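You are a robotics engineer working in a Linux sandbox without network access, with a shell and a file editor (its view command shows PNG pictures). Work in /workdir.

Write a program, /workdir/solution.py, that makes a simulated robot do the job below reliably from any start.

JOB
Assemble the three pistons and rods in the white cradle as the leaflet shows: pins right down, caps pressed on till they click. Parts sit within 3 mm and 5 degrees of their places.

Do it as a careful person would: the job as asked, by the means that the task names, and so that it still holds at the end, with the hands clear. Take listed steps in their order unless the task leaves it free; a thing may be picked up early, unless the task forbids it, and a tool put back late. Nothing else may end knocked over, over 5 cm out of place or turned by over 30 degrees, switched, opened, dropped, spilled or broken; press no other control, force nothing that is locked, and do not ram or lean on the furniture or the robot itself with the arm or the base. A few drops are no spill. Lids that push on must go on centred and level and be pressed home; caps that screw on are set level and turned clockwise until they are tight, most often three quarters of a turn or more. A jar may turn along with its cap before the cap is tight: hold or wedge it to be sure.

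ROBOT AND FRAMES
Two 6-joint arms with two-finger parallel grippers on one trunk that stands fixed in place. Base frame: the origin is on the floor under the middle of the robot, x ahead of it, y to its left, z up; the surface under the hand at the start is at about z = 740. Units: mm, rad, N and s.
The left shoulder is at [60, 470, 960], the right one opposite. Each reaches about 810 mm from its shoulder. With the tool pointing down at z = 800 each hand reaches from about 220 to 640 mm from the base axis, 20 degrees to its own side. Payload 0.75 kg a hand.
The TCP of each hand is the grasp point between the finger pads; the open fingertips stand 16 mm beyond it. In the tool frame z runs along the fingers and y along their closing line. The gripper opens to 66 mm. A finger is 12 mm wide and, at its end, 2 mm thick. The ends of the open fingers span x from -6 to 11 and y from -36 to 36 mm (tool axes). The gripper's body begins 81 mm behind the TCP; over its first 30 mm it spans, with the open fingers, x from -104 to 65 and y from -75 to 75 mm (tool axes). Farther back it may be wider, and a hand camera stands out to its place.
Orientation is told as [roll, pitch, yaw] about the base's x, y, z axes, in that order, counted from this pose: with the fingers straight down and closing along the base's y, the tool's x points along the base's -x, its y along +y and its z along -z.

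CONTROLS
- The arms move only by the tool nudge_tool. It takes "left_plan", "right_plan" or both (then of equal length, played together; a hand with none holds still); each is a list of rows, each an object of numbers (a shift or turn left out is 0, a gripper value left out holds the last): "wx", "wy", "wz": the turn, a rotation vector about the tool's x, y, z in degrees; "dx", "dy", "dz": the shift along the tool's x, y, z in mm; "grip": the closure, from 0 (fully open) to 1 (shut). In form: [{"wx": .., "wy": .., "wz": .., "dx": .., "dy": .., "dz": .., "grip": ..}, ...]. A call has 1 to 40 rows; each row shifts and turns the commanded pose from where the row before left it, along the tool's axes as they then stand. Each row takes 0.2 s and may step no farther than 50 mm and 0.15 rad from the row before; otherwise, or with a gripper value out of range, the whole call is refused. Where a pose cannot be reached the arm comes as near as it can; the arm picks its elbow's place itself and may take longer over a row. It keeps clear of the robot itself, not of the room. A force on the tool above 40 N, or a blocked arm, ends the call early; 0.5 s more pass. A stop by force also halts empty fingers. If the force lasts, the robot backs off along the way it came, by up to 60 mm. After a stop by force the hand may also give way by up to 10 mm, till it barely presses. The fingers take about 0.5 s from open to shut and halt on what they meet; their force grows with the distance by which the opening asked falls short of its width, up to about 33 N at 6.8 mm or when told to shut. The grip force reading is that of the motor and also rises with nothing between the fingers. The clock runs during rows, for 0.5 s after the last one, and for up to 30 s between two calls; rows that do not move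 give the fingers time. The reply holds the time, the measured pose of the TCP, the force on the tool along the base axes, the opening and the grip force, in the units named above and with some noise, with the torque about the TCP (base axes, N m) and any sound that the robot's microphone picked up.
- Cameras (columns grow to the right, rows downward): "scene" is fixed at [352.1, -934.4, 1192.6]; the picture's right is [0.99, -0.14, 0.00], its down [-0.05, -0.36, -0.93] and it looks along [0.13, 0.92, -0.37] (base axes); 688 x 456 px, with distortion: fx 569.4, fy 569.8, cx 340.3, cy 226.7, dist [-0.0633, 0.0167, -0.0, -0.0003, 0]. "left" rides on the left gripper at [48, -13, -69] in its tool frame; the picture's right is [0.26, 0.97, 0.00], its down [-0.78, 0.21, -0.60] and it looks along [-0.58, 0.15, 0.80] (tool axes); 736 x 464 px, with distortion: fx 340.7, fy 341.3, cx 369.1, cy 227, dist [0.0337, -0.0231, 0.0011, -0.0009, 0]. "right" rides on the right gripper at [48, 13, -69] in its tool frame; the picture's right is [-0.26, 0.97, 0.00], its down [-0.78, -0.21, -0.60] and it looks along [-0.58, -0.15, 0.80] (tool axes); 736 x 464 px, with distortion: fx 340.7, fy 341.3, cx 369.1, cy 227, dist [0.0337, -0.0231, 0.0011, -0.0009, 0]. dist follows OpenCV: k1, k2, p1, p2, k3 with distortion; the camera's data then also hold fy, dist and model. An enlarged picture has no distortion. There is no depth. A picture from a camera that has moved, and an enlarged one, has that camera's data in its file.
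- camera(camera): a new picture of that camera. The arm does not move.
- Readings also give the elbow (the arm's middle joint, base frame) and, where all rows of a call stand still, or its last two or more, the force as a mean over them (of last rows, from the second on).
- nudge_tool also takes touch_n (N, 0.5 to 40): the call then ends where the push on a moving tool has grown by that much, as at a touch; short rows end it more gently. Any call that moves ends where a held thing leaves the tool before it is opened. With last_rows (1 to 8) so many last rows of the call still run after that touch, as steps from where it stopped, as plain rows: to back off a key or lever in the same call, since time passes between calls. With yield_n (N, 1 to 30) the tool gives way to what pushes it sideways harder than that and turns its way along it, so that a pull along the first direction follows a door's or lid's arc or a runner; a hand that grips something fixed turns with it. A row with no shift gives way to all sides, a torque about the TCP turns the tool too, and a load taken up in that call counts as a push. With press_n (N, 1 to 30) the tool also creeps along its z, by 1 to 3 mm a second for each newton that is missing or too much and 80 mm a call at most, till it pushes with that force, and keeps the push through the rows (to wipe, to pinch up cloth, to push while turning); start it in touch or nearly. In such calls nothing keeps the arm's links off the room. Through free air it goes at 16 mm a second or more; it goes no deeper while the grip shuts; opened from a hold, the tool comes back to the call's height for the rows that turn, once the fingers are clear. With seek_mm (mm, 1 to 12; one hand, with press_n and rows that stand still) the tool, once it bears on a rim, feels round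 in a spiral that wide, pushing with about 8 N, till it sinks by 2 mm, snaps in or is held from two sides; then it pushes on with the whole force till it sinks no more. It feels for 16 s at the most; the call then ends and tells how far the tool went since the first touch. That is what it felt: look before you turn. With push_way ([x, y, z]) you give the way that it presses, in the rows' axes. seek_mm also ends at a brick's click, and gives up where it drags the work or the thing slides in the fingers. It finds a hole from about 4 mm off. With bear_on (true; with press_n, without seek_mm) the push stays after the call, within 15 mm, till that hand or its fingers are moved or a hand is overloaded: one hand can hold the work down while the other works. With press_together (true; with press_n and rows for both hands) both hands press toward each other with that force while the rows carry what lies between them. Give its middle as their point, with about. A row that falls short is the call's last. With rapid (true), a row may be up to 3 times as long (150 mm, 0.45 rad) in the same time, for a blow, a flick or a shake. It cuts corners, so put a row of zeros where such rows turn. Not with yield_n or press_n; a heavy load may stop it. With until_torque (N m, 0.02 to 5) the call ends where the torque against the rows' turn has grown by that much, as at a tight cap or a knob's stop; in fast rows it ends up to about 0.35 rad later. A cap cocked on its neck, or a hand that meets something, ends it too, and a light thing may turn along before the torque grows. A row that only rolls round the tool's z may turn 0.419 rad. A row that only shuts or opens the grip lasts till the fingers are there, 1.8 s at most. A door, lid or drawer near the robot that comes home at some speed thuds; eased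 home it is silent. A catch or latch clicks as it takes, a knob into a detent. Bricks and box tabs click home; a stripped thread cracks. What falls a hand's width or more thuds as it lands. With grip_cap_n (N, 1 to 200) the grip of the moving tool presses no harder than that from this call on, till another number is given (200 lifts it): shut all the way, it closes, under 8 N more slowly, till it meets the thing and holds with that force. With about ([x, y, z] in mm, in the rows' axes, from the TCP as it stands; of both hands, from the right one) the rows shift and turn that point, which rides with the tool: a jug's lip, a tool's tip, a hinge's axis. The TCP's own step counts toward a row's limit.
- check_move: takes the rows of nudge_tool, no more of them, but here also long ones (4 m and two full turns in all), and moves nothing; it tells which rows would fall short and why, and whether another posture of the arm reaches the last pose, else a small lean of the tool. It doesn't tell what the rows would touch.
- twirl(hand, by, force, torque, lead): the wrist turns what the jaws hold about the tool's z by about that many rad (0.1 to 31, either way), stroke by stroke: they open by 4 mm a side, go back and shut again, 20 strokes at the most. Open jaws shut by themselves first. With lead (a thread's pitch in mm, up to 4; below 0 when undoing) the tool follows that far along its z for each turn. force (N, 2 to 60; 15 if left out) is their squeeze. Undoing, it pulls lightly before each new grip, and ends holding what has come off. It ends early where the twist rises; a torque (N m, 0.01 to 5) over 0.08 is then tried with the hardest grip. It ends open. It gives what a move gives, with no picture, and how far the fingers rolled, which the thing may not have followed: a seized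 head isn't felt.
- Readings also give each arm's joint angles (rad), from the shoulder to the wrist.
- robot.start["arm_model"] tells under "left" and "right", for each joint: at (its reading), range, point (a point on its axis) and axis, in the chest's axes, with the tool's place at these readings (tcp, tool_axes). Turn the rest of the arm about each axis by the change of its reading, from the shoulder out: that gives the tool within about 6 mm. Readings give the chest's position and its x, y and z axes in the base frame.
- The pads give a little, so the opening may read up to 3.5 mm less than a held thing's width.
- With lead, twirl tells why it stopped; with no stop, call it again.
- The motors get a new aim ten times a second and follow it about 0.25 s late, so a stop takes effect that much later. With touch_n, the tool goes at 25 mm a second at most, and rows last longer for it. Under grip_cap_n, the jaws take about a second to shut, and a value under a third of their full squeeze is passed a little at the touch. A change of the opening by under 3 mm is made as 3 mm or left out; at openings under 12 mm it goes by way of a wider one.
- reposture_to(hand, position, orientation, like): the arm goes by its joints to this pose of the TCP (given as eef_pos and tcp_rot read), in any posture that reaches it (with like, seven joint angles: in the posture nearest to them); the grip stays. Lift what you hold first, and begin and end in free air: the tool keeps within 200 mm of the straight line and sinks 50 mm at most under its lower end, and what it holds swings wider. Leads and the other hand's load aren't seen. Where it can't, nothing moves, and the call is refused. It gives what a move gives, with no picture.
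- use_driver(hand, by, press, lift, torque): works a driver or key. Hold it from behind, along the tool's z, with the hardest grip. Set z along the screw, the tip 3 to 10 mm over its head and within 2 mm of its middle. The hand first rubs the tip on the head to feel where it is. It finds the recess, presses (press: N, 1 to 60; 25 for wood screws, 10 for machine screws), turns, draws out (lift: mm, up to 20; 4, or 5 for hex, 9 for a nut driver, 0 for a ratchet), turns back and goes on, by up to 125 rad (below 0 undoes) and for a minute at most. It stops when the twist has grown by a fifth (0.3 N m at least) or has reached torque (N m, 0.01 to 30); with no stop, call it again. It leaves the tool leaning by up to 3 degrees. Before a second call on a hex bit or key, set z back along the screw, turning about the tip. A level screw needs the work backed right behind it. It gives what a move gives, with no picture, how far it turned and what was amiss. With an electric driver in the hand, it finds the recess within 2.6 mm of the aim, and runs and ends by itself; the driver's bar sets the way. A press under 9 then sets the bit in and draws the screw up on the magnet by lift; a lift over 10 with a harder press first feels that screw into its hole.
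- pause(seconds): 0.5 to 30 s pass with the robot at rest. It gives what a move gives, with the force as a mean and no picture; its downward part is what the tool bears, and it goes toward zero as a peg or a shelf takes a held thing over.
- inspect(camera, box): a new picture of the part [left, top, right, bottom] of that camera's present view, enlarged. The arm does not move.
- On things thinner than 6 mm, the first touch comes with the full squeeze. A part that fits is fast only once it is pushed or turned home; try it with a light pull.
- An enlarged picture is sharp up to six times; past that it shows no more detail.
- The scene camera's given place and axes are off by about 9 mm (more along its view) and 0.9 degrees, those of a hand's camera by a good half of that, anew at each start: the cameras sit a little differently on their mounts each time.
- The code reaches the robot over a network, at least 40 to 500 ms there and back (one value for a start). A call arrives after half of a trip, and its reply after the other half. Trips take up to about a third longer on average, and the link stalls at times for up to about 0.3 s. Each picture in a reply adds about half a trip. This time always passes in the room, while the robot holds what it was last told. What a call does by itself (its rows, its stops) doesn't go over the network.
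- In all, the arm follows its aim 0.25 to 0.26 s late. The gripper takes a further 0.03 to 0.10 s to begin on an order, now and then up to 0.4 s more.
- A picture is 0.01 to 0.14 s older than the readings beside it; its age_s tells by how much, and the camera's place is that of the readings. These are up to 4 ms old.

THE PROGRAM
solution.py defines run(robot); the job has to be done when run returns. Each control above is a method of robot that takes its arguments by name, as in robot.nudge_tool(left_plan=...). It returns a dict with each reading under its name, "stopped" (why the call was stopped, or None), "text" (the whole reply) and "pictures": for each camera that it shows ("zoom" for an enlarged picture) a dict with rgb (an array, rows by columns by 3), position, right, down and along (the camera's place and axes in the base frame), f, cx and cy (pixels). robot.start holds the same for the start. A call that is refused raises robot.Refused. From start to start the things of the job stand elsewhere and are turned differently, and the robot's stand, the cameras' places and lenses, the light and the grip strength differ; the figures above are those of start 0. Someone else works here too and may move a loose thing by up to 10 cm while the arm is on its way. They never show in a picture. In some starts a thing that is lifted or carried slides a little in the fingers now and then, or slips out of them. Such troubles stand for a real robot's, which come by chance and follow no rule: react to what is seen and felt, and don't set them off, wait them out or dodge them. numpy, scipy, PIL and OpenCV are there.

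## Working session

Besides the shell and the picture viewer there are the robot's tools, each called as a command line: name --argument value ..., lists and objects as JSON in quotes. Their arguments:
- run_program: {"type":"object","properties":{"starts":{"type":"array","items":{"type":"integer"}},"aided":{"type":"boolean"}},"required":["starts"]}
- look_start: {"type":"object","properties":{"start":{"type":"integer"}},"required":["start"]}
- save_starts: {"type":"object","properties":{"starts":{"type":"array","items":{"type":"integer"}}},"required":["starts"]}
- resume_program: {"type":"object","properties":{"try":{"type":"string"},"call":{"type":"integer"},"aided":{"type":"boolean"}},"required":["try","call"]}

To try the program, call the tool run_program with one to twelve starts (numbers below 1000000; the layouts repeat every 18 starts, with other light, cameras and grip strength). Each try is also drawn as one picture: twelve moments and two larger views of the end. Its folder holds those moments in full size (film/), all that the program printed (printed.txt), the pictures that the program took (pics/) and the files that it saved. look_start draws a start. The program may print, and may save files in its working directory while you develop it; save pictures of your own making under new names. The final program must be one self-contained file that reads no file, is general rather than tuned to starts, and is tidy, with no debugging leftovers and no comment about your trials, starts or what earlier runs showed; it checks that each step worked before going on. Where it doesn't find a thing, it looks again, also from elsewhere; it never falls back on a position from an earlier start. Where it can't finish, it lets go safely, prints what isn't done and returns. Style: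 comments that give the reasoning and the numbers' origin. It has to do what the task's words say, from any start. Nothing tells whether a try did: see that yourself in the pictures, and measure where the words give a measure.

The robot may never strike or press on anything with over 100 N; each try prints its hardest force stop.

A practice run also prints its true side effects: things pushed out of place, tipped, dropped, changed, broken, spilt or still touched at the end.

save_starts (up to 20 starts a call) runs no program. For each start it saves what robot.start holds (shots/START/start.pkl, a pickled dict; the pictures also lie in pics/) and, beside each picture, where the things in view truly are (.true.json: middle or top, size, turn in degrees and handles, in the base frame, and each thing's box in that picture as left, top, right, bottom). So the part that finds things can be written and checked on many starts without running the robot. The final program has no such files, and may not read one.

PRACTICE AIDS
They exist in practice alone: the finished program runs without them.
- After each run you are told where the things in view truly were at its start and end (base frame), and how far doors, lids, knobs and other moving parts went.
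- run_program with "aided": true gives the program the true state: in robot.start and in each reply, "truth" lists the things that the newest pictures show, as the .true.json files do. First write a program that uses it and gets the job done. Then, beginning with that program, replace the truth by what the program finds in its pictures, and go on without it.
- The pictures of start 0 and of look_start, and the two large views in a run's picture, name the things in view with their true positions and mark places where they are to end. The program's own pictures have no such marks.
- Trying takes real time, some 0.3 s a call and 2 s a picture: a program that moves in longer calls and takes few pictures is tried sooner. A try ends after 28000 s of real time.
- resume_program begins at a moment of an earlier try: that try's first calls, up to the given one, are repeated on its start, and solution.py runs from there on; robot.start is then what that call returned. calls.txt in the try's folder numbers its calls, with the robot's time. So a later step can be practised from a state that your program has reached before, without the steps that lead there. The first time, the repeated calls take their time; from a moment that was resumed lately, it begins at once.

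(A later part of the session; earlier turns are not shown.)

```bash
cd /workdir && cat sol/e_arm.py sol/f_cell.py
```

```text
# ------------------------------------------------------------------------------------------------ one arm

class Trouble(Exception):
    """A step went wrong in a way that a new look and a new try may mend."""


# By how much a joint comes to rest beside its aim (rad): sag, and friction against the way it last went. These are
# the means of slow moves to and fro; each arm goes on to learn its own.
SAG = np.array([0, 22, 7, 0, 2, 0]) / 1000
FRICTION = np.array([5.5, 16, 7, 3, 2, 4]) / 1000
STIFFNESS = np.array([80, 250, 250, 45, 90, 30]) * 1000     # N mm a radian: the joints' torque over their lag in pushes
TIP = np.array([4.2, 0, 15.6])          # between the fingers' ends, in the tool's axes
CORNER = np.array([-0.7, 0, 15.6])      # of their ends, the one that leads when the camera is on the low side


def camera_pose(picture):
    axes = np.c_[picture["right"], picture["down"], picture["along"]]
    return pose(Rotation.from_matrix(axes).as_matrix(), picture["position"])


class Arm:
    """Takes and tells true poses: the readings are off by an angle at each joint, which calibrate() finds."""

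    def __init__(self, cell, name):
        self.cell, self.name, self.side = cell, name, SIDE[name]
        self.lens = cell.robot.start["pictures"][name]
        self.mount = inv(self.read_pose()) @ camera_pose(self.lens)
        self.offset, self.way = np.zeros(6), np.zeros(6)    # way: in which each joint went last
        self.ahead = np.zeros(3)                            # by how much the tool has fallen short of its last steps
        self.sag, self.friction = SAG.copy(), FRICTION.copy()
        self.load = self.hold = None        # the part in the fingers, and its pose in the tool's axes
        self.hands = {}
        self.take_up(self.read_joints() - self.sag)

    def read(self, what):
        return self.cell.reading[f"{self.name}_{what}"]

    def read_pose(self):
        return pose(Rotation.from_euler("xyz", self.read("tcp_rot")).as_matrix() @ DOWN, self.read("eef_pos"))

    def read_joints(self):
        """From the pose, which reads ten times finer than the joints' own readings."""
        return backward(self.side, self.read_pose())

    @property
    def joints(self):
        return self.read_joints() + self.offset

    @property
    def tool(self):
        return forward(self.side, self.joints)

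    @property
    def opening(self):
        return self.read("gripper_width")

    def hand(self, opening=None):
        """Models of the fingers alone and of the whole hand."""
        opening = round(2 * (self.opening if opening is None else opening)) / 2
        if opening not in self.hands:
            self.hands[opening] = Model(finger_solids(opening)), hand_model(self.side, opening)
        return self.hands[opening]

    def body(self):
        return Body(self.hand()[1], self.tool)

    def ease(self, T):
        """How far (rad) the joints at this pose stay from their limits and from a straight elbow or wrist."""
        q = (backward(self.side, T) - self.offset).T
        elbow = q[2] + min(0, self.offset[2]) - BEND
        return np.min([elbow, q[4], 2.2 - q[4], 0.2 + 4 * (1.22 - q[1]), 2.2 - abs(q[3]), 3.05 - abs(q[5])], axis=0)

    # -------------------------------------------------------------------------------------------- moving

    def take_up(self, aim):
        """Sets the commanded pose outright; rows are only steps from it."""
        T = forward(self.side, aim)
        turn = Rotation.from_matrix(T[:3, :3] @ DOWN).as_euler("xyz")
        self.cell.call("reposture_to", hand=self.name, position=T[:3, 3].tolist(), orientation=turn.tolist())
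        self.aim = aim

    def send(self, aims, grip=None):
        """Commands these joint aims, one row each; steps that might be too long for a row are split."""
        aims = [q for a, b in zip([self.aim, *aims], aims)
                for q in np.linspace(a, b, int(distance(*(forward(self.side, e) for e in (a, b))) / 40) + 2)[1:]]
        for first in range(0, len(aims), 40):
            batch = aims[first:first + 40]
            poses = [forward(self.side, q) for q in [self.aim, *batch]]
            steps = [gap(A, B) * spread(1, 180 / np.pi) for A, B in zip(poses, poses[1:])]
            rows = [dict(zip(("dx", "dy", "dz", "wx", "wy", "wz"), step.round(5).tolist())) for step in steps]
            if grip is not None:
                rows[0]["grip"] = float(grip)
            reply = self.cell.call("nudge_tool", **{self.name + "_plan": rows})
            stopped = reply["stopped"] or "out of reach" * ("out of reach" in reply["text"])
            self.aim = batch[-1]
            if stopped:
                self.way[:] = 0
                self.take_up(self.read_joints() - self.sag)
                raise Trouble(f"the {self.name} arm was stopped: {stopped}")
        if self.load:
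            self.load.pose = self.tool @ self.hold

    def open_to(self, opening):
        self.send([self.aim], grip=1 - opening / 66)

    def bend(self, q, force, point):
        """By how much the joints' aims must lead for the tool to bear with a force at one of its points."""
        return force @ jacobian(self.side, q, apply(forward(self.side, q), point))[:3] / STIFFNESS

    def neutral(self, q):
        """The aim at which the joints, with the load that they carry, would stay at q even without friction."""
        aim = q - self.offset - self.sag
        if self.load:
            aim = aim + self.bend(q, np.array([0, 0, self.load.kind.weight]), apply(self.hold, self.load.kind.centre))
        return aim

    def relax(self):
        """Takes all push off the tool, which then stays where it is when the fingers open."""
        neutral = self.neutral(self.joints)
        if (np.abs(self.aim - neutral) > self.friction + 0.01).any():
            self.send([neutral + np.clip(self.aim - neutral, -0.5 * self.friction, 0.5 * self.friction)])

    def follow(self, path, speed):
        """Goes through true joint vectors, at up to speed mm a row, easing in and out."""
        start = self.joints
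        path = np.array([start, *path])
        poses = [forward(self.side, q) for q in path]
        legs = [distance(A, B) + 1e-6 for A, B in zip(poses, poses[1:])]
        run = np.r_[0, np.cumsum(legs)]
        n = int(np.ceil(1.6 * run[-1] / speed))
        marks = run[-1] * (1 - np.cos(np.pi * np.arange(n + 1) / n)) / 2
        rows = np.array([np.interp(marks, run, column) for column in path.T]).T
        aims, self.ahead = [], np.zeros(3)
        for step, q in zip(np.diff(rows, axis=0), rows[1:]):
            self.way = np.clip(self.way + step / 0.001, -1, 1)
            aims.append(self.neutral(q) + self.way * self.friction)
        self.send(aims)
        # What the joints that went far enough fell short by tells their sag at this posture.
        moved_far = np.abs(path[-1] - path[max(0, len(path) - 4)]) > 0.02
        self.sag += 0.5 * moved_far * np.clip(self.joints - path[-1], -0.01, 0.01) * (SAG > 0.005)

    def line(self, A, B):
        """True joint vectors along the straight line from one tool pose to another."""
        x, n = gap(A, B), int(distance(A, B) / 10) + 1
        return [backward(self.side, A @ twist(x * i / n)) for i in range(1, n + 1)]

    @property
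    def axes(self):
        """Outward along the arm, to the left of that, and up."""
        return rz(-self.side * self.joints[0])

    def step(self, by, turn=0.0, point=TIP):
        """Shifts the command along those axes, and turns it about the upright through a point of the tool.

        Where the waist has to turn back, most of its play is added.
        """
        T = forward(self.side, self.aim)
        pivot = shift(*apply(T, point))
        T = shift(*self.axes @ by) @ pivot @ pose(rz(turn)) @ inv(pivot) @ T
        waist = backward(self.side, T)[0] - self.aim[0]
        way = np.sign(waist) if abs(waist) > 0.0005 else self.way[0]
        play = 0.75 * (way - self.way[0]) * self.friction[0] * np.linalg.norm(self.tool[:3, 3] - shoulder(self.side))
        self.way[0], before = way, apply(self.tool, point)
        self.send([backward(self.side, shift(*self.axes @ (0, -self.side * play, 0)) @ T)])
        self.ahead = self.ahead + by - (apply(self.tool, point) - before) @ self.axes

    def creep(self, goal, point=TIP, within=0.8, give=8.0, swing=0.03):
        """Takes a point of the tool straight to where a pose has it, in checked steps of 3 mm; gives what is left.

        The commanded turn takes effect in steps of about 8 mrad, which shake the fingers by a millimetre or two, so
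        the heading is mended only where it is off by more than swing. Where the command has run ahead by give mm,
        the tool touches something, and goes no farther that way; give may have a number for each of the axes.
        """
        def left():
            return (apply(goal, point) - apply(self.tool, point)) @ axes

        axes = self.axes
        whole = left()
        for _ in range(int(np.linalg.norm(whole) / 3) + 8):
            before = left()
            beyond = max(0, before @ unit(whole) - 3)
            miss = before - beyond * unit(whole)
            # Shoulder and elbow have 20 and 6 mm of play at the fingers: turning them back does more harm than good.
            way = np.sign([whole[0] + 3, -self.side * self.way[0], whole[2] - 3])
            due = (miss * way > within * np.array([0.5, 0.5, 1.2])) | (np.abs(miss) > (2.5, 1.2 * within, 4))
            due[:2] &= np.linalg.norm(miss[:2]) > within
            # A lead counts by the push that it makes, and the waist is the softest joint by far.
            due &= self.ahead * (1.2, 0.6, 1) * np.sign(miss) < give
            turn = logr((goal @ inv(self.tool))[:3, :3])[2]
            turn *= 0.7 * (abs(turn) > (swing if beyond else 2 * swing))
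            if not (due.any() or turn and not beyond):
                break
            step = due * miss * (1.0 if beyond else 0.7)
            self.step(step, turn, point)
            NOTE('  creep', step, round(1000 * turn), left() @ axes.T, round(1000 * logr((goal @ inv(self.tool))[:3, :3])[2]), self.ahead, ((self.aim - self.read_joints()) * 1000).round())
        return axes @ left()

    def descend(self, goal, point=TIP, within=0.8, give=8.0):
        """Comes down on a pose steeply from the near side, so that no joint has to turn back on the last stretch."""
        axes = rz(-self.side * backward(self.side, goal)[0])
        side = np.sign((self.tool[:3, 3] - goal[:3, 3]) @ axes[:, 1] + 1e-9)
        far, near = (shift(*axes @ (-r, t * side, z)) @ goal for r, t, z in ((8, 6, 18), (3, 2.5, 9)))
        self.follow(self.line(self.tool, far) + self.line(far, near), 12)
        return self.creep(goal, point, within, give)

    def press(self, way, point, most, done):
        """Pushes along a way, harder by 2 N at each step, till the function done says so or the force is reached.

        The waist is several times softer at the fingers than the other joints, so merely aiming beyond the work
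        would push askew: each joint's aim leads by what its own share of the force takes.
        """
        start = self.tool
        for force in np.arange(2, most + 1, 2):
            if done():
                break
            gone = (apply(self.tool, point) - apply(start, point)) @ way
            q = backward(self.side, shift(*way * gone) @ start)
            self.send([self.neutral(q) + self.bend(q, force * way, point)])
            NOTE('press', force, 'gone', apply(self.tool, point) - apply(start, point), 'F', self.read('ft_force'), 'dq', ((self.aim - self.read_joints()) * 1000).round(), self.cell.heard)
        self.way[:] = 0
        self.relax()

    def glide(self, goal, speed=12):
        self.follow(self.line(self.tool, goal), speed)

    # -------------------------------------------------------------------------------------------- looking

    def shoot(self, *targets):
        """A view for each target (a place and how many mm across it), or else the whole view."""
        camera, lens = self.tool @ self.mount, self.lens
        size = np.array(lens["rgb"].shape[1::-1])
        boxes = []
        for place, across in targets or [(apply(camera, (0, 0, 1)), 9)]:
            P = apply(inv(camera), place)
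            # Enlarging shows more detail up to six times.
            half = size / 2 * np.clip(across * lens["f"] / max(P[2], 1) / size[1], 1 / 6, 1)
            middle = np.clip(lens["f"] * P[:2] / max(P[2], 1) + (lens["cx"], lens["cy"]), half, size - half)
            box = [int(v) for v in (*(middle - half), *(middle + half))]
            if box not in boxes:
                boxes.append(box)
        views = [View(self.cell.call("inspect", camera=self.name, box=box)["pictures"]["zoom"]) for box in boxes]
        return Shot(camera, views, (self.hand()[0], inv(self.mount)))

    def sight(self, target, azimuth, tilt, distance):
        """The tool pose that shows a place in the upper part of the picture, which the fingers leave free."""
        R = lean(azimuth, tilt)
        ray = self.mount[:3, :3] @ (0, -0.34, 0.94)
        return pose(R, target - R @ (self.mount[:3, 3] + distance * ray))

    def bearing(self, place):
        """The azimuth of a place from this arm's shoulder."""
        way = np.asarray(place) - shoulder(self.side)
        return np.arctan2(way[1], way[0])


# ------------------------------------------------------------------------------------------------ the workplace

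CAMERA_SPREAD = spread(1.2, 0.005)      # of a calibrated hand camera's pose, from the residuals of calibrations


def green_patch(shot):
    """Where on the table the largest patch of green lies, which is the cradle's plate; None if there is none."""
    view = shot.views[0]
    mask = (likeness(view.blurred(1), GREEN) > 0.5).astype(np.uint8)
    mask = cv2.morphologyEx(mask, cv2.MORPH_OPEN, np.ones((3, 3)))
    v, u = np.nonzero(mask)
    if len(u) < 300:
        return None
    P = on_plane(shot, view, np.c_[u, v], TABLE + 7)
    # The leaflet's drawings are green too, but seem to lie farther off than any place that an arm can reach.
    P = P[P[:, 0] < 720]
    return (np.percentile(P, 3, axis=0) + np.percentile(P, 97, axis=0)) / 2 if len(P) > 300 else None


def on_plane(shot, view, uv, height):
    """Where the rays through these pixels come down to a height."""
    rays = view.rays(uv) @ shot.pose[:3, :3].T
    return shot.pose[:3, 3] + rays * ((height - shot.pose[2, 3]) / np.minimum(rays[:, 2], -1e-3))[:, None]


class Cell:
    """The robot and what is known of the things round it."""

    def __init__(self, robot):
        self.robot, self.reading, self.heard = robot, robot.start, ""
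        self.cradle = self.leaflet = None
        self.racks, self.parts = [], []
        self.arms = [Arm(self, name) for name in SIDE]

    def call(self, control, **arguments):
        try:
            reply = getattr(self.robot, control)(**arguments)
        except self.robot.Refused as refusal:
            raise Trouble(f"{control} was refused: {refusal}")
        if "left_eef_pos" in reply:
            self.reading = reply
        self.heard += "".join(line for line in reply["text"].splitlines() if line.startswith("heard"))
        return reply

    def other(self, arm):
        return self.arms[1 - self.arms.index(arm)]

    def things(self):
        return [b for b in (self.cradle, self.leaflet, TRUNK) if b] + self.racks + self.parts

    def scene(self, arm):
        """What may show in a hand's pictures and is modelled well enough to say what it hides."""
        return [self.cradle, *self.parts, *self.racks, self.other(arm).body()]

    def place_cradle(self, T):
        self.cradle = self.cradle or Body(CRADLE, T)
        self.cradle.pose = T
        self.leaflet = Body(LEAFLET, T @ LEAFLET_PLACE)

    # -------------------------------------------------------------------------------------------- keeping clear

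    def clearance(self, points, bodies, most=25.0):
        """The least distance from these points to the table and to these bodies, up to most."""
        least, lo, hi = min(most, points[:, 2].min() - TABLE), points.min(0), points.max(0)
        for body in bodies:
            if least > 0 and np.linalg.norm(np.clip(body.middle, lo, hi) - body.middle) < body.model.radius + least:
                least = body.distance(points, least)
        return least

    def swept(self, arm, path, bodies):
        """The clearance of hand and load at each joint vector of a path."""
        points = arm.hand()[1].skin
        if arm.load:
            points = np.r_[points, apply(arm.hold, arm.load.model.skin)]
        return np.array([self.clearance(apply(forward(arm.side, q), points), bodies) for q in path])

    def routes(self, arm, goal):
        """Ways to a pose: up, across and down again, from the lowest to the highest."""
        for height in (0, 70, 100, 130, 170, 220):
            A, B = (shift(z=max(0, TABLE + height - T[2, 3])) @ T for T in (arm.tool, goal))
            if min(arm.ease(A), arm.ease(B)) < min(0.15, arm.ease(arm.tool), arm.ease(goal)) - 0.01:
                continue
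            qa, qb = backward(arm.side, A), backward(arm.side, B)
            across = np.linspace(qa, qb, int(np.abs(qb - qa).max() / 0.03) + 2)
            yield arm.line(arm.tool, A) + list(across[1:]) + arm.line(B, goal)

    def cross(self, arm, goal):
        """Takes a hand to a pose by the lowest way that keeps 18 mm clear, which is twice what the tool strays."""
        things, ways = [b for b in self.things() if b is not arm.load], []
        for path in self.routes(arm, goal):
            room = self.swept(arm, path, things)
            # Near both ends the way only has to lead away from whatever is close there.
            rise = 2.0 * np.arange(len(path))
            lack = (np.minimum(18, np.minimum(room[0] + rise, room[-1] + rise[::-1]) - 2) - room).max()
            if room.min() > min(room[0], room[-1], 8) - 2:
                ways.append((lack + 0.5 * len(ways), path))
            if lack <= 0:
                break
        if not ways:
            raise Trouble(f"no free way for the {arm.name} hand")
        arm.follow(min(ways, key=lambda w: w[0])[1], 25 if arm.load else 36)

    def park(self, arm):
        """Hand up and out to its own side."""
        goal = pose(lean(-0.3 * arm.side, 0), (340, 400 * arm.side, 960))
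        if np.linalg.norm(arm.tool[:3, 3] - goal[:3, 3]) > 30:
            self.cross(arm, goal)

    def travel(self, arm, goal):
        """Only one arm works at a time, so that the two can't meet."""
        self.park(self.other(arm))
        self.cross(arm, goal)

    def face(self, arm, target, turn=0.0, tilt=0.15, distance=260):
        """Turns a hand's camera on a place, from as near to the wanted stand as the arm reaches with ease."""
        way, things = rz(arm.bearing(target))[:, 0], [b for b in self.things() if b is not arm.load]
        changes = itertools.product(range(0, 200, 15), (0, -0.1, 0.1, -0.2, 0.2, 0.35), (0, 30, 60))
        for back, more, up in sorted(changes, key=lambda c: c[0] + 250 * abs(c[1]) + c[2]):
            goal = shift(*(0, 0, up) - back * way) @ arm.sight(target, arm.bearing(target) - turn * arm.side,
                                                               tilt + more, distance)
            if arm.ease(goal) > 0.3 and self.swept(arm, [backward(arm.side, goal)], things)[0] > 20:
                return self.travel(arm, goal)
        raise Trouble(f"the {arm.name} camera has no view of a place")

    # -------------------------------------------------------------------------------------------- calibration

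    def fit_mount(self, arm, shot):
        """The camera's true place on the hand, from the fingers in its picture, and the inverse of its covariance.

        It is off by about 5 mm and half a degree; the search goes to more than twice that.
        """
        fingers = Body(Model(finger_solids(arm.opening)[::2]), np.eye(4))
        camera, fits = Shot(arm.mount, shot.views, (PIN, shift(z=-100))), []
        guesses = [shift(*by) for by in itertools.product(range(-12, 13, 4), repeat=3)]
        for T in search(camera, fingers.model, guesses, 2, keep=8):
            camera.pose = inv(T) @ arm.mount
            for reach in (3.0, 1.5):
                fit = Fit([camera], {camera: spread(5, 0.004)}, [fingers], [fingers], reach)
            fits.append((fit.share[fingers], camera.pose, fit.doubt[camera]))
        share, arm.mount, doubt = max(fits, key=lambda f: f[0])
        NOTE('mount', share, arm.mount[:3, 3])
        # The fingers' model is true at their ends, but may be turned about these by half a degree.
        about = adjoint(inv(arm.mount) @ shift(*TIP)) * spread(0.3, 0.01)
        return arm.mount, np.linalg.inv(doubt + about @ about.T)

    def find_cradle(self, arm):
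        """The first sight of the cradle, while the camera's pose is still off by degrees."""
        for y, z in ((20, 960), (120, 1000), (-100, 1000)):
            self.travel(arm, pose(lean(-0.2 * arm.side, 0.1), (400, y * arm.side, z)))
            shot = arm.shoot()
            patch = green_patch(shot)
            if patch is None:
                continue
            guesses = [pose(rz(yaw), (*patch[:2], TABLE)) @ shift(50) for yaw in np.arange(-0.4, 0.41, 0.04)]
            fits = []
            for T in search(shot, CRADLE, guesses, 70):
                body = Body(CRADLE, T)
                fits.append((Fit([shot], {body: spread(30, 0.1)}, [], [body], 8.0).share[body], body.pose))
            share, T = max(fits, key=lambda f: f[0], default=(0, None))
            if share > 0.5:
                return shot, T
        raise Trouble("the cradle is not to be seen")

    def calibrate(self):
        """Finds each arm's joint offsets and camera mount, and the cradle, from views of the cradle."""
        sights, mounts = [], {}
        for arm in self.arms:
            shot, seen = self.find_cradle(arm)
            if self.cradle is None:
                self.place_cradle(pose(rz(heading(seen)), (*seen[:2, 3], TABLE)))
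            mounts[arm] = self.fit_mount(arm, shot)
            shot.pose = self.cradle.pose @ inv(seen) @ shot.pose
            # Azimuth beside the bearing, tilt, distance and point of aim: the postures of the work, and some more.
            views = [None, (0, 0.1, 240, -90, 0), (0.1, 0.6, 200, -30, 45), (-0.7, 0.7, 190, -20, 60),
                     (-0.7, 0.3, 170, -70, 80), (0, 0.75, 180, 0, 10), (0.6, 0.4, 220, -80, 30),
                     (0, 0.35, 160, -120, 0), (-0.5, 0.9, 230, 0, 90), (-0.3, 0.1, 250, -100, 110)]
            for view in views:
                if view:
                    turn, tilt, distance, x, y = view
                    self.face(arm, apply(self.cradle.pose, (x, y * arm.side, LANE)), turn, tilt, distance)
                    shot = arm.shoot()
                shot.pose = self.cradle.pose @ inv(search(shot, CRADLE, [self.cradle.pose], 15)[0]) @ shot.pose
                fit = Fit([shot], {shot: spread(20, 0.05)}, [self.cradle], [self.cradle], 5.0)
                if fit.share[self.cradle] > 0.45:
                    sights.append((arm, arm.read_joints(), inv(self.cradle.pose) @ shot.pose,
                                   np.linalg.inv(fit.doubt[shot] + np.diag(spread(0.3, 0.0015) ** 2))))
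                    self.solve(sights, mounts)
            if sum(s[0] is arm for s in sights) < 5:
                raise Trouble(f"the {arm.name} arm could not be calibrated")
        return sights

    def solve(self, sights, mounts):
        """Least squares for the cradle's pose, the offsets and the mounts, over all sights of the cradle so far."""
        level = pose(rz(heading(self.cradle.pose)), (*self.cradle.pose[:2, 3], TABLE))
        for _ in range(4):
            H, b = np.zeros((30, 30)), np.zeros(30)

            def add(columns, J, info, error):
                H[np.ix_(columns, columns)] += J.T @ info @ J
                b[columns] -= J.T @ info @ error

            add(np.r_[:6], np.eye(6), np.diag(spread((50, 50, 1), (1e-4, 1e-4, 0.1)) ** -2), gap(level, self.cradle.pose))
            for arm, first in zip(self.arms, (6, 18)):
                add(np.r_[first:first + 6], np.eye(6), np.diag(spread(0.025, 0.06) ** -2), arm.offset)
                mount, info = mounts.get(arm, (arm.mount, np.eye(6)))
                add(np.r_[first + 6:first + 12], np.eye(6), info, gap(mount, arm.mount))
                for _, q, seen, info in (s for s in sights if s[0] is arm):
                    camera = forward(arm.side, q + arm.offset) @ arm.mount
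                    J = np.kron(np.eye(2), camera[:3, :3].T) @ jacobian(arm.side, q + arm.offset, camera[:3, 3])
                    error = gap(self.cradle.pose @ seen, camera)
                    # A sight that disagrees with the rest counts for less.
                    doubted = info / (1 + error @ info @ error / 30 * (len(sights) > 4))
                    add(np.r_[:6, first:first + 12], np.c_[-adjoint(inv(seen)), J, np.eye(6)], doubted, error)
            x = np.linalg.solve(H, b)
            self.place_cradle(self.cradle.pose @ twist(x[:6]))
            for arm, first in zip(self.arms, (6, 18)):
                arm.offset = arm.offset + x[first:first + 6]
                arm.mount = arm.mount @ twist(x[first + 6:first + 12])
```

```bash
cd /workdir && cat sol/c_models.py sol/d_vision.py; cat dev.py exp.py lg.sh
```

```text
# ------------------------------------------------------------------------------------------------ the things
# All sizes are in mm and were measured in enlarged pictures, by fitting these shapes to them.
# Cradle axes: x along the lanes, 0 where they end at the seats; y = 0 on the middle lane; z = 0 on the table.

PITCH = 90.0        # from lane to lane
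LANE = 28.06        # height of a lane's top
AXIS = 37.7         # height of a seated piston's axis
FLAT = 19.8         # from the piston's axis to its flats
BORE = 22.0         # from the piston's skirt end to its pin hole
HALF = 8.3          # half the thickness of rod and cap
SPAN = 105.3        # from the rod's split face to its eye


def seat(foot, stuff):
    """The trough and the end stop that hold a piston, as they stand on the cradle."""
    half = [(36, foot), (36, 28.4), (30.8, 28.4), (21.4, 17.5)]
    return [prism(half + [(-y, z) for y, z in half[::-1]], 0, 0.3, 33, stuff),
            prism([(53.2, foot), (62.8, foot), (62.8, 31.4), (56, 31.4), (53.2, 26)], 1, -20, 20, stuff)]


def cradle_model():
    lip = prism([(28.46, LANE - 1), (32, LANE - 1), (32, LANE + 3.4), (30.4, LANE + 3.4), (28.46, LANE + 0.5)],
                0, -163.2, -55.5, WHITE)
    lane = [box(-163.2, 0, -32, 32, 7, LANE, WHITE)] + paired([lip]) + seat(7, WHITE)
    bolts = [lathe([(6, 7), (5, 11)], 2, BLACK, (x, 45), 12) for x in (-153.2, 55.9)]
    plate = box(-168.4, 67.2, -134.8, 134.8, 0, 7, GREEN)
    return Model([plate] + lane + paired(moved(lane, (0, PITCH, 0)) + bolts))


def piston_model():
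    """x along the axis, from the skirt end to the crown; z up the pin hole, from the clip that stops the pin."""
    wide = np.sqrt(29 ** 2 - FLAT ** 2)
    corners = np.array([(0, -wide), (34.6, -wide), (34.6, wide), (0, wide)]) - (BORE, 0)
    a = np.sort(np.r_[np.linspace(-np.pi, np.pi, 24, endpoint=False) + 0.01, np.arctan2(corners[:, 1], corners[:, 0])])
    way = np.c_[np.cos(a), np.sin(a)]
    rim = way * (np.where(way > 0, corners[2], corners[0]) / way).min(1, keepdims=True) + (BORE, 0)
    hole = way * 8.1 + (BORE, 0)
    wall = loft([laid(rim, 2, 9.55), laid(rim, 2, FLAT), laid(hole, 2, FLAT), laid(hole, 2, 9.55)], SHINY, True)
    end = np.degrees(np.arcsin(FLAT / 29))
    cheek = prism(np.r_[arc(29, -end, end, 9), [(21, FLAT), (21, -FLAT)]], 0, 0, 34.6, SHINY)
    bands = [34.6] + [37.55 + 4.78 * i + w for i in range(3) for w in (0, 1.4)] + [51.7]
    crown = lathe([(29, x) for x in bands], 0, [SHINY, BLACK] * 3 + [SHINY])
    clip = lathe([(8.1, -FLAT + 0.3), (8.1, -18), (5, -18), (5, -FLAT + 0.3)], 2, IRON, (BORE, 0), 16, True)
    return Model(paired([wall], 2) + paired([cheek]) + [crown, clip])


def half_bearing(boss):
    """Half of the big end with its shell; x from the split face into the metal."""
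    end = np.degrees(np.arcsin(boss / 23.4))
    iron = np.r_[[(27.25, 0), (27.25, boss)], arc(23.4, end, 180 - end, 11), [(-27.25, boss), (-27.25, 0)],
                 arc(16.7, 180, 0, 15)]
    shell = np.r_[arc(16.7, 0, 180, 15), arc(15.5, 180, 0, 15)]
    return [prism(iron[:, ::-1], 2, -8.1, 8.1, IRON), prism(shell[:, ::-1], 2, -HALF, HALF, COPPER)]


def rod_model():
    """x from the split face to the eye."""
    shank = prism([(19, -10), (SPAN - 10, -7), (SPAN - 10, 7), (19, 10)], 2, -5.8, 5.8, IRON)
    eye = lathe([(11.6, -8), (11.6, 8), (8.2, 8), (8.2, -8)], 2, IRON, (SPAN, 0), 24, True)
    stud = lathe([(1.8, -20.8), (2.75, -19.6), (2.75, 1)], 0, IRON, (21.8, 0), 12)
    return Model(half_bearing(13.4) + [shank, eye] + paired([stud]))


def finger_solids(opening):
    """Tool axes. The fingers toe in by 5.6 degrees, so that only their ends are the opening apart."""
    side = np.array([(-0.7, 15.6), (9.1, 15.6), (18, -27.3), (20.1, -37.8), (27.6, -45.6), (30.5, -52), (28, -59),
                     (20, -63), (-20, -63), (-26, -55), (-21.9, -43.9)])
    inner, outer = laid(side, 1, 0.098 * (15.6 - side[:, 1])), laid(side, 1, 2.2 + 0.416 * (15.6 - side[:, 1]))
    outer[:, 1] = np.minimum(outer[:, 1], 25)
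    return paired(moved([loft([inner, outer], FINGER), box(-22, 20, 7, 24, -81, -62, FINGER)], (0, opening / 2, 0)))


def hand_model(side, opening):
    """Fingers, rail, motor, the plate on the back, and the camera on its stalk."""
    camera = prism([(65.5, -79.5), (56.5, -67.3), (44.3, -76.5), (53.5, -88.7)], 1, -10, 10, FINGER)
    return Model(finger_solids(opening) + moved([camera, box(0, 55, -5, 5, -95, -85, FINGER)], (0, -14 * side, 0))
                 + [box(-30, 24, -75, 75, -111, -81, FINGER), box(-45, 35, -35, 35, -210, -111, FINGER),
                    prism([(-30, -111), (-58, -85), (-111, -85), (-111, -124), (-30, -150)], 1, -30, 30, FINGER)])


CRADLE, PISTON, ROD = cradle_model(), piston_model(), rod_model()
CAP = Model(moved(half_bearing(13.1), flip=(-1, 1, 1)))     # x = 0 on the split face, the metal behind it
PIN = Model([lathe([(4, -19), (6.3, -19), (7.5, -17.8), (7.5, 17.8), (6.3, 19), (4, 19)], 2, SHINY, n=24,
                   hollow=True)])
# A piston's or pin's share of its rack, in the part's own axes.
PISTON_RACK = Model(moved(seat(5, BROWN) + [box(-6, 68, -45, 45, -2, 5, BROWN)],
                          (0, 0, -AXIS)))
PIN_RACK = Model([box(-13, 13, -40, 40, -23, -5, BROWN)])
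TRUNK = Body(Model([box(-150, 195, -600, 600, 0, 860, FINGER)]), np.eye(4))     # with the 25 mm that the arms keep from it
# The leaflet leans back at about 50 degrees, just behind the cradle.
LEAFLET, LEAFLET_PLACE = Model([box(0, 350, -260, 260, -4, 0, WHITE)]), pose(ry(-0.9), (80, -10, 0))


# ------------------------------------------------------------------------------------------------ fitting shapes
# Everything is measured by laying a model's edges on the edges in a picture.

class View:
    """A picture without distortion."""

    def __init__(self, picture):
        self.rgb = np.asarray(picture["rgb"], np.float32)
        self.f, self.centre = float(picture["f"]), np.array([picture["cx"], picture["cy"]], float)
        self.size = np.array(self.rgb.shape[1::-1])
        self.blurs = {}

    def project(self, P):
        return self.f * P[..., :2] / np.maximum(P[..., 2:], 1.0) + self.centre

    def rays(self, uv):
        return np.c_[(uv - self.centre) / self.f, np.ones(len(uv))]

    def grid(self):
        """Every third pixel: colours by row and column, and their places as one list."""
        rgb = self.blurred(1)[::3, ::3]
        return rgb, 3.0 * np.indices(rgb.shape[:2]).reshape(2, -1).T[:, ::-1]

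    def inside(self, uv, margin=3):
        return ((uv > margin) & (uv < self.size - 1 - margin)).all(-1)

    def blurred(self, stride):
        if stride not in self.blurs:
            self.blurs[stride] = cv2.GaussianBlur(self.rgb, (0, 0), 0.8 * stride)
        return self.blurs[stride]

    def sample(self, uv, stride):
        u, v = np.moveaxis(uv.astype(np.float32), -1, 0)
        return cv2.remap(self.blurred(stride), u, v, cv2.INTER_LINEAR, borderMode=cv2.BORDER_REPLICATE)


class Shot:
    """The views from one place of a camera, and the fingers that stand in them."""

    def __init__(self, at, views, fingers):
        self.pose, self.views, self.fingers = at, views, fingers

    def placed(self, bodies):
        """The bodies as (model, pose in the camera's axes); the fingers come last."""
        return [(b.model, inv(self.pose) @ b.pose) for b in bodies] + [self.fingers]


def cast(placed, rays):
    """Depth, material, normal and index of what each ray meets first; where it meets nothing, the table."""
    n = len(rays)
    depth, stuff, normal, owner = np.full(n, 1e4), np.full(n, WOOD), np.zeros((n, 3)), np.full(n, -1)
    ways = rays / np.linalg.norm(rays, axis=1, keepdims=True)
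    for k, (model, T) in enumerate(placed):
        mine = np.flatnonzero(np.linalg.norm(np.cross(ways, apply(T, model.middle)), axis=1) < model.radius)
        if not len(mine):
            continue
        P, N = apply(T, model.tris), model.normal @ T[:3, :3].T
        off = (N * P[:, 0]).sum(1)
        facing = np.flatnonzero((off < 0) & (P[..., 2].max(1) > 1))
        walls = np.cross(np.roll(P[facing], 1, 1), P[facing]).astype(np.float32)
        R = rays[mine].astype(np.float32)
        r, t = np.nonzero((R @ walls[:, 0].T <= 0) & (R @ walls[:, 1].T <= 0) & (R @ walls[:, 2].T <= 0))
        r, t = mine[r], facing[t]
        z = off[t] / np.minimum((rays[r] * N[t]).sum(1), -1e-9)
        order = np.argsort(-z)
        order = order[z[order] < depth[r[order]]]
        r, t = r[order], t[order]
        depth[r], stuff[r], normal[r], owner[r] = z[order], model.stuff[t], N[t], k
    return depth, stuff, normal, owner


class Outline:
    """Points on those edges of placed[k] that show in a view, with the material on either side."""

    def __init__(self, view, placed, k, most=400):
        model, T = placed[k]
        A, B = apply(T, model.start), apply(T, model.start + model.piece)
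        front = np.einsum("ij,ikj->ik", inv(T)[:3, 3] - model.start, model.flanks) > 0
        ua, ub = view.project(A), view.project(B)
        drawn = ((front[:, 0] != front[:, 1]) | (model.sharp & front[:, 0])) & (A[:, 2] > 15)
        length = np.linalg.norm(ub - ua, axis=1) * drawn * (view.inside(ua) | view.inside(ub))
        run = np.cumsum(length)
        step = max(3.0, run[-1] / (2 * most))
        marks = np.arange(step / 2, run[-1], step)
        i = np.searchsorted(run, marks)
        P = model.start[i] + model.piece[i] * (1 - (run[i] - marks) / length[i])[:, None]
        uv, z = view.project(apply(T, P)), apply(T, P)[:, 2]
        across = (ub - ua)[i][:, ::-1] * (1, -1) / length[i][:, None]
        hits = cast(placed, view.rays(np.r_[uv, uv - across, uv + across]))
        depth, stuff, normal, owner = (a.reshape(3, len(P), *a.shape[1:]) for a in hits)
        # Where two solids of a model meet flush there is nothing to see.
        flush = ((stuff[1] == stuff[2]) & ((normal[1] * normal[2]).sum(1) > 0.85)
                 & (np.abs(depth[1] - depth[2]) < 2 + 8 * z / view.f))
        seen = view.inside(uv, 6) & (depth[0] > z - 0.4) & (owner[1:] == k).any(0) & ~flush
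        self.points, self.across, self.stuff = P[seen], across[seen], stuff[1:, seen].T
        self.border = (owner[1] != owner[2])[seen]
        self.shown = seen.sum() * step * np.median(z) / view.f if seen.any() else 0.0     # mm of edge


def ramp(value, lo, hi):
    return np.clip((value - lo) / (hi - lo), 0, 1)


def likeness(rgb, stuff):
    """How well colours suit materials, 0 to 1; by hue wherever light and exposure may change."""
    total = rgb.sum(-1) + 12
    warm, green = (rgb[..., 0] - rgb[..., 2]) / total, (rgb[..., 1] - rgb[..., 0]) / total
    grey = ramp(warm, 0.22, 0.15) * ramp(green, -0.12, -0.06)
    table = {WOOD: ramp(total, 60, 140) * (0.5 + 0.5 * ramp(warm, 0.06, 0.12)), WHITE: grey * ramp(total, 150, 250),
             GREEN: ramp(green, 0.02, 0.08), IRON: 0.3 + 0.7 * grey, COPPER: ramp(warm, 0.02, 0.15),
             SHINY: np.ones_like(warm), BLACK: ramp(total, 520, 350), BROWN: ramp(warm, 0.08, 0.16),
             FINGER: ramp(total, 360, 260)}
    return np.choose(np.broadcast_to(stuff, warm.shape), [table[k] for k in sorted(table)])


def colour_steps():
    """For each pair of materials, the way that the colour goes from one to the other; zero where it's not sure."""
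    usual = {WOOD: (190, 140, 95), WHITE: (230, 222, 195), GREEN: (55, 120, 95), IRON: (90, 86, 88),
             COPPER: (170, 95, 40), BLACK: (25, 22, 20), BROWN: (105, 62, 38), FINGER: (35, 30, 25)}
    steps = np.zeros((9, 9, 3))
    for a, b in itertools.product(usual, repeat=2):
        steps[a, b] = np.subtract(usual[b], usual[a])
    for warm in (WOOD, BROWN, COPPER):      # iron may shine brighter than these, but never warmer
        steps[IRON, warm], steps[warm, IRON] = (1, 0, -1), (-1, 0, 1)
    for dark in (BLACK, FINGER):
        steps[dark, SHINY], steps[SHINY, dark] = 1, -1
    return steps


STEPS = colour_steps()


def match(view, outline, uv, sigma):
    """For each outline point, how many pixels across it the likeliest edge lies, and its worth from 0 to 1."""
    stride = 1 if sigma < 4 else 2 if sigma < 10 else 4
    reach = int(np.ceil(2.5 * sigma / stride)) + 2
    offsets = np.arange(-reach - 3, reach + 4) * stride
    line = uv[:, None] + offsets[None, :, None] * outline.across[:, None]
    I = view.sample(line, stride)
    slope = (I[:, 4:-2] - I[:, 2:-4]) / 2
    a, b = outline.stuff.T
    strength = np.linalg.norm(slope, axis=2) * ((slope * STEPS[a, b][:, None]).sum(2) >= 0)
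    suits = likeness(I[:, :-6], a[:, None]) * likeness(I[:, 6:], b[:, None]) * view.inside(line[:, 3:-3])
    lo, mid, hi = strength[:, :-2], strength[:, 1:-1], strength[:, 2:]
    # The grain of the pictures gives slopes of up to about 2.5 grey levels a pixel.
    worth = ((mid >= lo) & (mid > hi) & (mid > 2.5)) * mid / (mid + 8) * suits[:, 1:-1]
    offsets = offsets[4:-4]
    i, j = np.arange(len(uv)), np.argmax(worth * np.exp(-0.5 * (offsets / (sigma + 0.5)) ** 2), 1)
    peak = 0.5 * (lo - hi)[i, j] / np.minimum((lo - 2 * mid + hi)[i, j], -1e-6)
    return offsets[j] + stride * np.clip(peak, -0.5, 0.5), worth[i, j]


class Fit:
    """Moves cameras and bodies till the modelled edges lie on the pictured ones.

    loose: {shot or body: how far off it may be, as a spread or covariance in its own axes}; marks: bodies that
    stay, but whose edges hold the cameras; scene: all bodies, for what hides what; reach: how far off the edges may lie, in mm.
    Afterwards, by body: share (of its visible edges that were found) and shown (mm of them); by shot or body:
    doubt (the covariance of its pose).
    """

    def __init__(self, shots, loose, marks, scene, reach):
        self.slot = {item: slice(6 * i, 6 * i + 6) for i, item in enumerate(loose)}
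        first = {item: item.pose for item in loose}
        prior = np.linalg.inv(block_diag(*(c if c.ndim == 2 else np.diag(c ** 2) for c in loose.values())))
        traced = [b for b in scene if b in loose or b in marks]
        # The search narrows by a third each round, to the 0.2 mm by which the models' sharp edges are off.
        rounds = int(np.log(reach / 0.2) / 0.4) + 3
        for n in range(rounds):
            if n in (0, rounds // 2, rounds - 2):
                outlines = [(shot, view, body, Outline(view, shot.placed(scene), scene.index(body)))
                            for shot in shots for view in shot.views for body in traced]
                outlines = [o for o in outlines if len(o[3].points) >= 5]
            rows = [self.rows(*o, max(0.2, reach * np.exp(-0.4 * n))) for o in outlines]
            J, r, worth = (np.concatenate(a) for a in zip(*rows, (np.zeros((0, len(prior))), [], [])))
            off, x = np.concatenate([gap(first[item], item.pose) for item in loose]), np.zeros(len(prior))
            for _ in range(5):
                # Wrong matches lose their weight; ten neighbouring points count as one measurement.
                weight = worth / (1 + 2 * (r - J @ x) ** 2) ** 2 / 10
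                self.info = J.T @ (J * weight[:, None])
                x = np.linalg.solve(self.info + prior, J.T @ (weight * r) - prior @ off)
            for item in loose:
                item.pose = item.pose @ twist(x[self.slot[item]])
        covariance = np.linalg.inv(self.info + prior)
        self.doubt = {item: covariance[s, s] for item, s in self.slot.items()}
        self.shown, found = {b: 0.0 for b in traced}, {b: 0.0 for b in traced}
        for (_, _, body, outline), (J, r, worth) in zip(outlines, rows):
            self.shown[body] += outline.shown
            found[body] += outline.shown * np.mean((worth > 0.15) & (np.abs(r - J @ x) < 1.5))
        self.share = {b: found[b] / max(self.shown[b], 1e-9) for b in traced}
        self.outlines, self.last = outlines, rows

    def rows(self, shot, view, body, outline, reach):
        """One outline's equations, in units of the search's width."""
        T = inv(shot.pose) @ body.pose
        P, n = apply(T, outline.points), outline.across
        sigma = np.clip(reach * view.f / np.median(P[:, 2]), 0.8, 40)
        r, worth = match(view, outline, view.project(P), sigma)
        g = view.f / P[:, 2:] * np.c_[n, -(n * P[:, :2]).sum(1) / P[:, 2]]
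        J = np.zeros((len(P), 6 * len(self.slot)))
        if shot in self.slot:
            J[:, self.slot[shot]] = -np.c_[g, np.cross(P, g)]
        if body in self.slot:
            g = g @ T[:3, :3]
            J[:, self.slot[body]] = np.c_[g, np.cross(outline.points, g)]
        return J / sigma, r / sigma, worth


def search(shot, model, poses, reach, scene=(), keep=4):
    """Slides the model, at each of the poses, up to reach mm across the shot's last view; the best few poses.

    An edge counts for a place as far as it runs the same way as the model's edge, and against it where it
    crosses, so that clutter adds up to nothing.
    """
    view, others = shot.views[-1], shot.placed(scene)
    depth = apply(inv(shot.pose) @ poses[0], model.middle)[2]
    # Shrunk to where a pixel is a 40th of the model's radius, as the poses are only that near the truth.
    scale = min(1.0, 40 * depth / (view.f * model.radius))
    small = cv2.GaussianBlur(cv2.resize(view.rgb, None, fx=scale, fy=scale, interpolation=cv2.INTER_AREA), (0, 0), 0.7)
    slope = (cv2.Sobel(small, -1, 1, 0) + 1j * cv2.Sobel(small, -1, 0, 1)) / 8
    field = (slope ** 2).sum(2)
    field = field / (np.abs(field) + 60)
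    m = int(reach * view.f * scale / max(depth, 20)) + 1
    field = np.pad(cv2.GaussianBlur(np.dstack([field.real, field.imag]).astype(np.float32), (0, 0), 1.2),
                   ((m + 1, m + 1), (m + 1, m + 1), (0, 0)))
    found = []
    for T in poses:
        local = inv(shot.pose) @ T
        outline = Outline(view, [(model, local)] + others, 0, 150)
        if len(outline.points) < 15:
            continue
        uv = np.round((view.project(apply(local, outline.points)) + 0.5) * scale - 0.5).astype(int) + 1
        way = (outline.across @ (1, 1j)) ** 2 * np.where(outline.border, 1.0, 0.5)
        score = sum(field[v:v + 2 * m + 1, u:u + 2 * m + 1] @ np.float32([w.real, w.imag]) for (u, v), w in zip(uv, way))
        v, u = np.unravel_index(np.argmax(score), score.shape)
        middle = apply(local, model.middle)
        slide = np.array([u - m, v - m, 0]) / scale * middle[2] / view.f
        found.append((score[v, u] / np.sqrt(len(uv)), shot.pose @ shift(*slide) @ local))
    return [T for _, T in sorted(found, key=lambda f: -f[0])[:keep]]




# ---- development only
import pickle, time, traceback, os
np.set_printoptions(precision=2, suppress=True, linewidth=190)
DEG = spread(1, 180 / np.pi)
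NCALL = [0]
_call = Cell.call
def call(self, control, **a):
    r = _call(self, control, **a); NCALL[0] += 1
    known = ('t:', 'left_', 'right_', 'chest', 'stops so far', 'left joints', 'right joints')
    if control != 'inspect':
        extra = [l for l in r['text'].split('\n') if l and not l.startswith(known)]
        if extra: log('TEXT', extra)
    return r
Cell.call = call
def overlay(fit, gamma=0.8):
    ims = {}
    for (shot, view, body, o), (J, r, w) in zip(fit.outlines, fit.last):
        im = ims.setdefault(id(view), np.ascontiguousarray((255 * np.clip(view.rgb / 255, 0, 1) ** gamma).astype(np.uint8)[..., ::-1]))
        uv = view.project(apply(inv(shot.pose) @ body.pose, o.points))
        for u, ok in zip(uv, (w > 0.15) & (np.abs(r) < 1.5)): cv2.circle(im, tuple((u * 16).astype(int).tolist()), 16, (255, 0, 0) if ok else (0, 0, 255), -1, cv2.LINE_AA, 4)
    return list(ims.values())
def save_fit(fit, tag):
    for i, im in enumerate(overlay(fit)): cv2.imwrite(f'o{NCALL[0]:04d}_{tag}_{i}.jpg', im, [cv2.IMWRITE_JPEG_QUALITY, 85])
def report(cell, sights):
    print('cradle', cell.cradle.pose[:3, 3], np.degrees(heading(cell.cradle.pose)).round(2))
    for arm in cell.arms:
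        E = np.array([gap(cell.cradle.pose @ s[2] @ inv(arm.mount), forward(arm.side, s[1] + arm.offset)) * DEG for s in sights if s[0] is arm])
        print(arm.name, len(E), 'off', (arm.offset * 1000).round(), 'mount', arm.mount[:3, 3], 'rms', np.sqrt((E ** 2).mean(0)), 'sag', (arm.sag * 1000).round())
def pack(shot):
    return dict(pose=shot.pose.copy(), views=[dict(rgb=v.rgb.astype(np.uint8), f=v.f, cx=v.centre[0], cy=v.centre[1]) for v in shot.views], mount=inv(shot.fingers[1]), opening=2 * shot.fingers[0].boxes[0, 0, 1])
LOG = None; LOOKS = {}; TROUBLES = []
def log(*a):
    global LOG
    LOG = LOG or open('log.txt', 'w'); print(f'[{NCALL[0]}]', *a, file=LOG, flush=True)
def pp(T):
    return '%s %s' % (T[:3, 3].round(1), np.degrees(Rotation.from_matrix(T[:3, :3]).as_euler('xyz')).round(1))
def NOTE(what, *a):
    if what == 'recognise':
        fit, part, place, merit = a
        log('rec', part.kind.name, place.round(), 'askew %d share %.2f shown %d merit %.2f' % (part.askew, fit.share[part], fit.shown[part], merit), pp(part.pose))
        if merit > 0.4: save_fit(fit, 'rec_%s_%02d' % (part.kind.name, merit * 100))
    elif what == 'look':
        fit, before = a
        for b in fit.share:
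            log('look', getattr(getattr(b, 'kind', None), 'name', 'cradle'), 'share %.2f shown %d' % (fit.share[b], fit.shown[b]), pp(b.pose), 'moved', gap(before[b], b.pose) * DEG if b in before else '', 'sd', np.sqrt(np.diag(fit.doubt[b])) * DEG if b in fit.doubt else '')
        LOOKS[NCALL[0]] = LOOKS.get(NCALL[0], -1) + 1; save_fit(fit, 'look' + 'abcdefghijklmnopqrstuvwxyz'[LOOKS[NCALL[0]]] * (LOOKS[NCALL[0]] > 0))
        if min(fit.share.values()) < 0.62 and not LOOKS[NCALL[0]]: pickle.dump(dict(shots=[pack(s) for s in {id(o[0]): o[0] for o in fit.outlines}.values()], bodies=[(getattr(getattr(b, 'kind', None), 'name', 'cradle'), before.get(b), b.pose) for b in fit.share]), open(f'look{NCALL[0]:04d}.pkl', 'wb'))
    else:
        log(what, *a)
        if what == 'TROUBLE': TROUBLES.append('%d %s' % (NCALL[0], str(a[0])[:60]))
def checkpoint(cell, tag):
    S = dict(n=NCALL[0], cradle=cell.cradle.pose, racks=[(r.model is PIN_RACK, r.pose) for r in cell.racks], parts=[(KINDS.index(p.kind), p.pose, p.lane) for p in cell.parts],
             arms=[dict({k: getattr(a, k) for k in ('mount', 'offset', 'way', 'sag', 'friction', 'aim', 'hold')}, load=cell.parts.index(a.load) if a.load else None, lens={k: (v if k != 'rgb' else np.zeros(v.shape, np.uint8)) for k, v in a.lens.items()}) for a in cell.arms])
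    pickle.dump(S, open(f'ck_{NCALL[0]:04d}_{tag}.pkl', 'wb')); log('checkpoint', tag)
def restore(cls, robot, f):
    S = pickle.load(open(f, 'rb')); cell = cls.__new__(cls); NCALL[0] = S['n']
    cell.robot, cell.reading, cell.heard, cell.cradle = robot, robot.start, '', None
    cell.place_cradle(S['cradle']); cell.racks = [Body(PIN_RACK if k else PISTON_RACK, T) for k, T in S['racks']]; cell.parts = []; cell.arms = []
    for k, T, lane in S['parts']:
        cell.parts.append(Part(KINDS[k], T)); cell.parts[-1].lane = lane; cell.parts[-1].clicked = lane is not None; cell.parts[-1].place = inv(cell.cradle.pose) @ T
    for name, d in zip(SIDE, S['arms']):
        a = Arm.__new__(Arm); a.__dict__.update(d); a.cell, a.name, a.side, a.hands, a.ahead = cell, name, SIDE[name], {}, np.zeros(3)
        a.load = None if d['load'] is None else cell.parts[d['load']]; cell.arms.append(a)
    return cell
def desc(G): return 'x%3.0f z%3.0f lean%3.0f roll%3.0f' % (*apply(G, TIP)[::2], np.degrees(np.arctan2(G[0, 2], -G[2, 2])), np.degrees(np.arcsin(G[2, 1]))) + ' spun' * int(G[1, 1] < 0)
RESUME=None
def run(robot):
    t0=time.time(); job=restore(Job,robot,RESUME) if RESUME else Job(robot)
    try:
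        job.rest() if RESUME else job.assemble()
        print('DONE')
    except Trouble as t: print('FAILED',t)
    except Exception: print(traceback.format_exc()[-700:])
    job.free_hands()
    for arm in job.arms: job.park(arm)
    print(NCALL,round(time.time()-t0),round(time.process_time()),TROUBLES)
#!/bin/bash
# lg.sh RUN FROM TO [pattern to leave out]
awk -v a=$2 -v b=$3 '{n=substr($1,2)+0; if(n>=a&&n<=b) print}' /workdir/runs/$1/log.txt | grep -v "${4:- rec \|look cradle\|checkp}" | sed 's/ sd .*//; s/  */ /g' | cut -c1-${W:-170}
```

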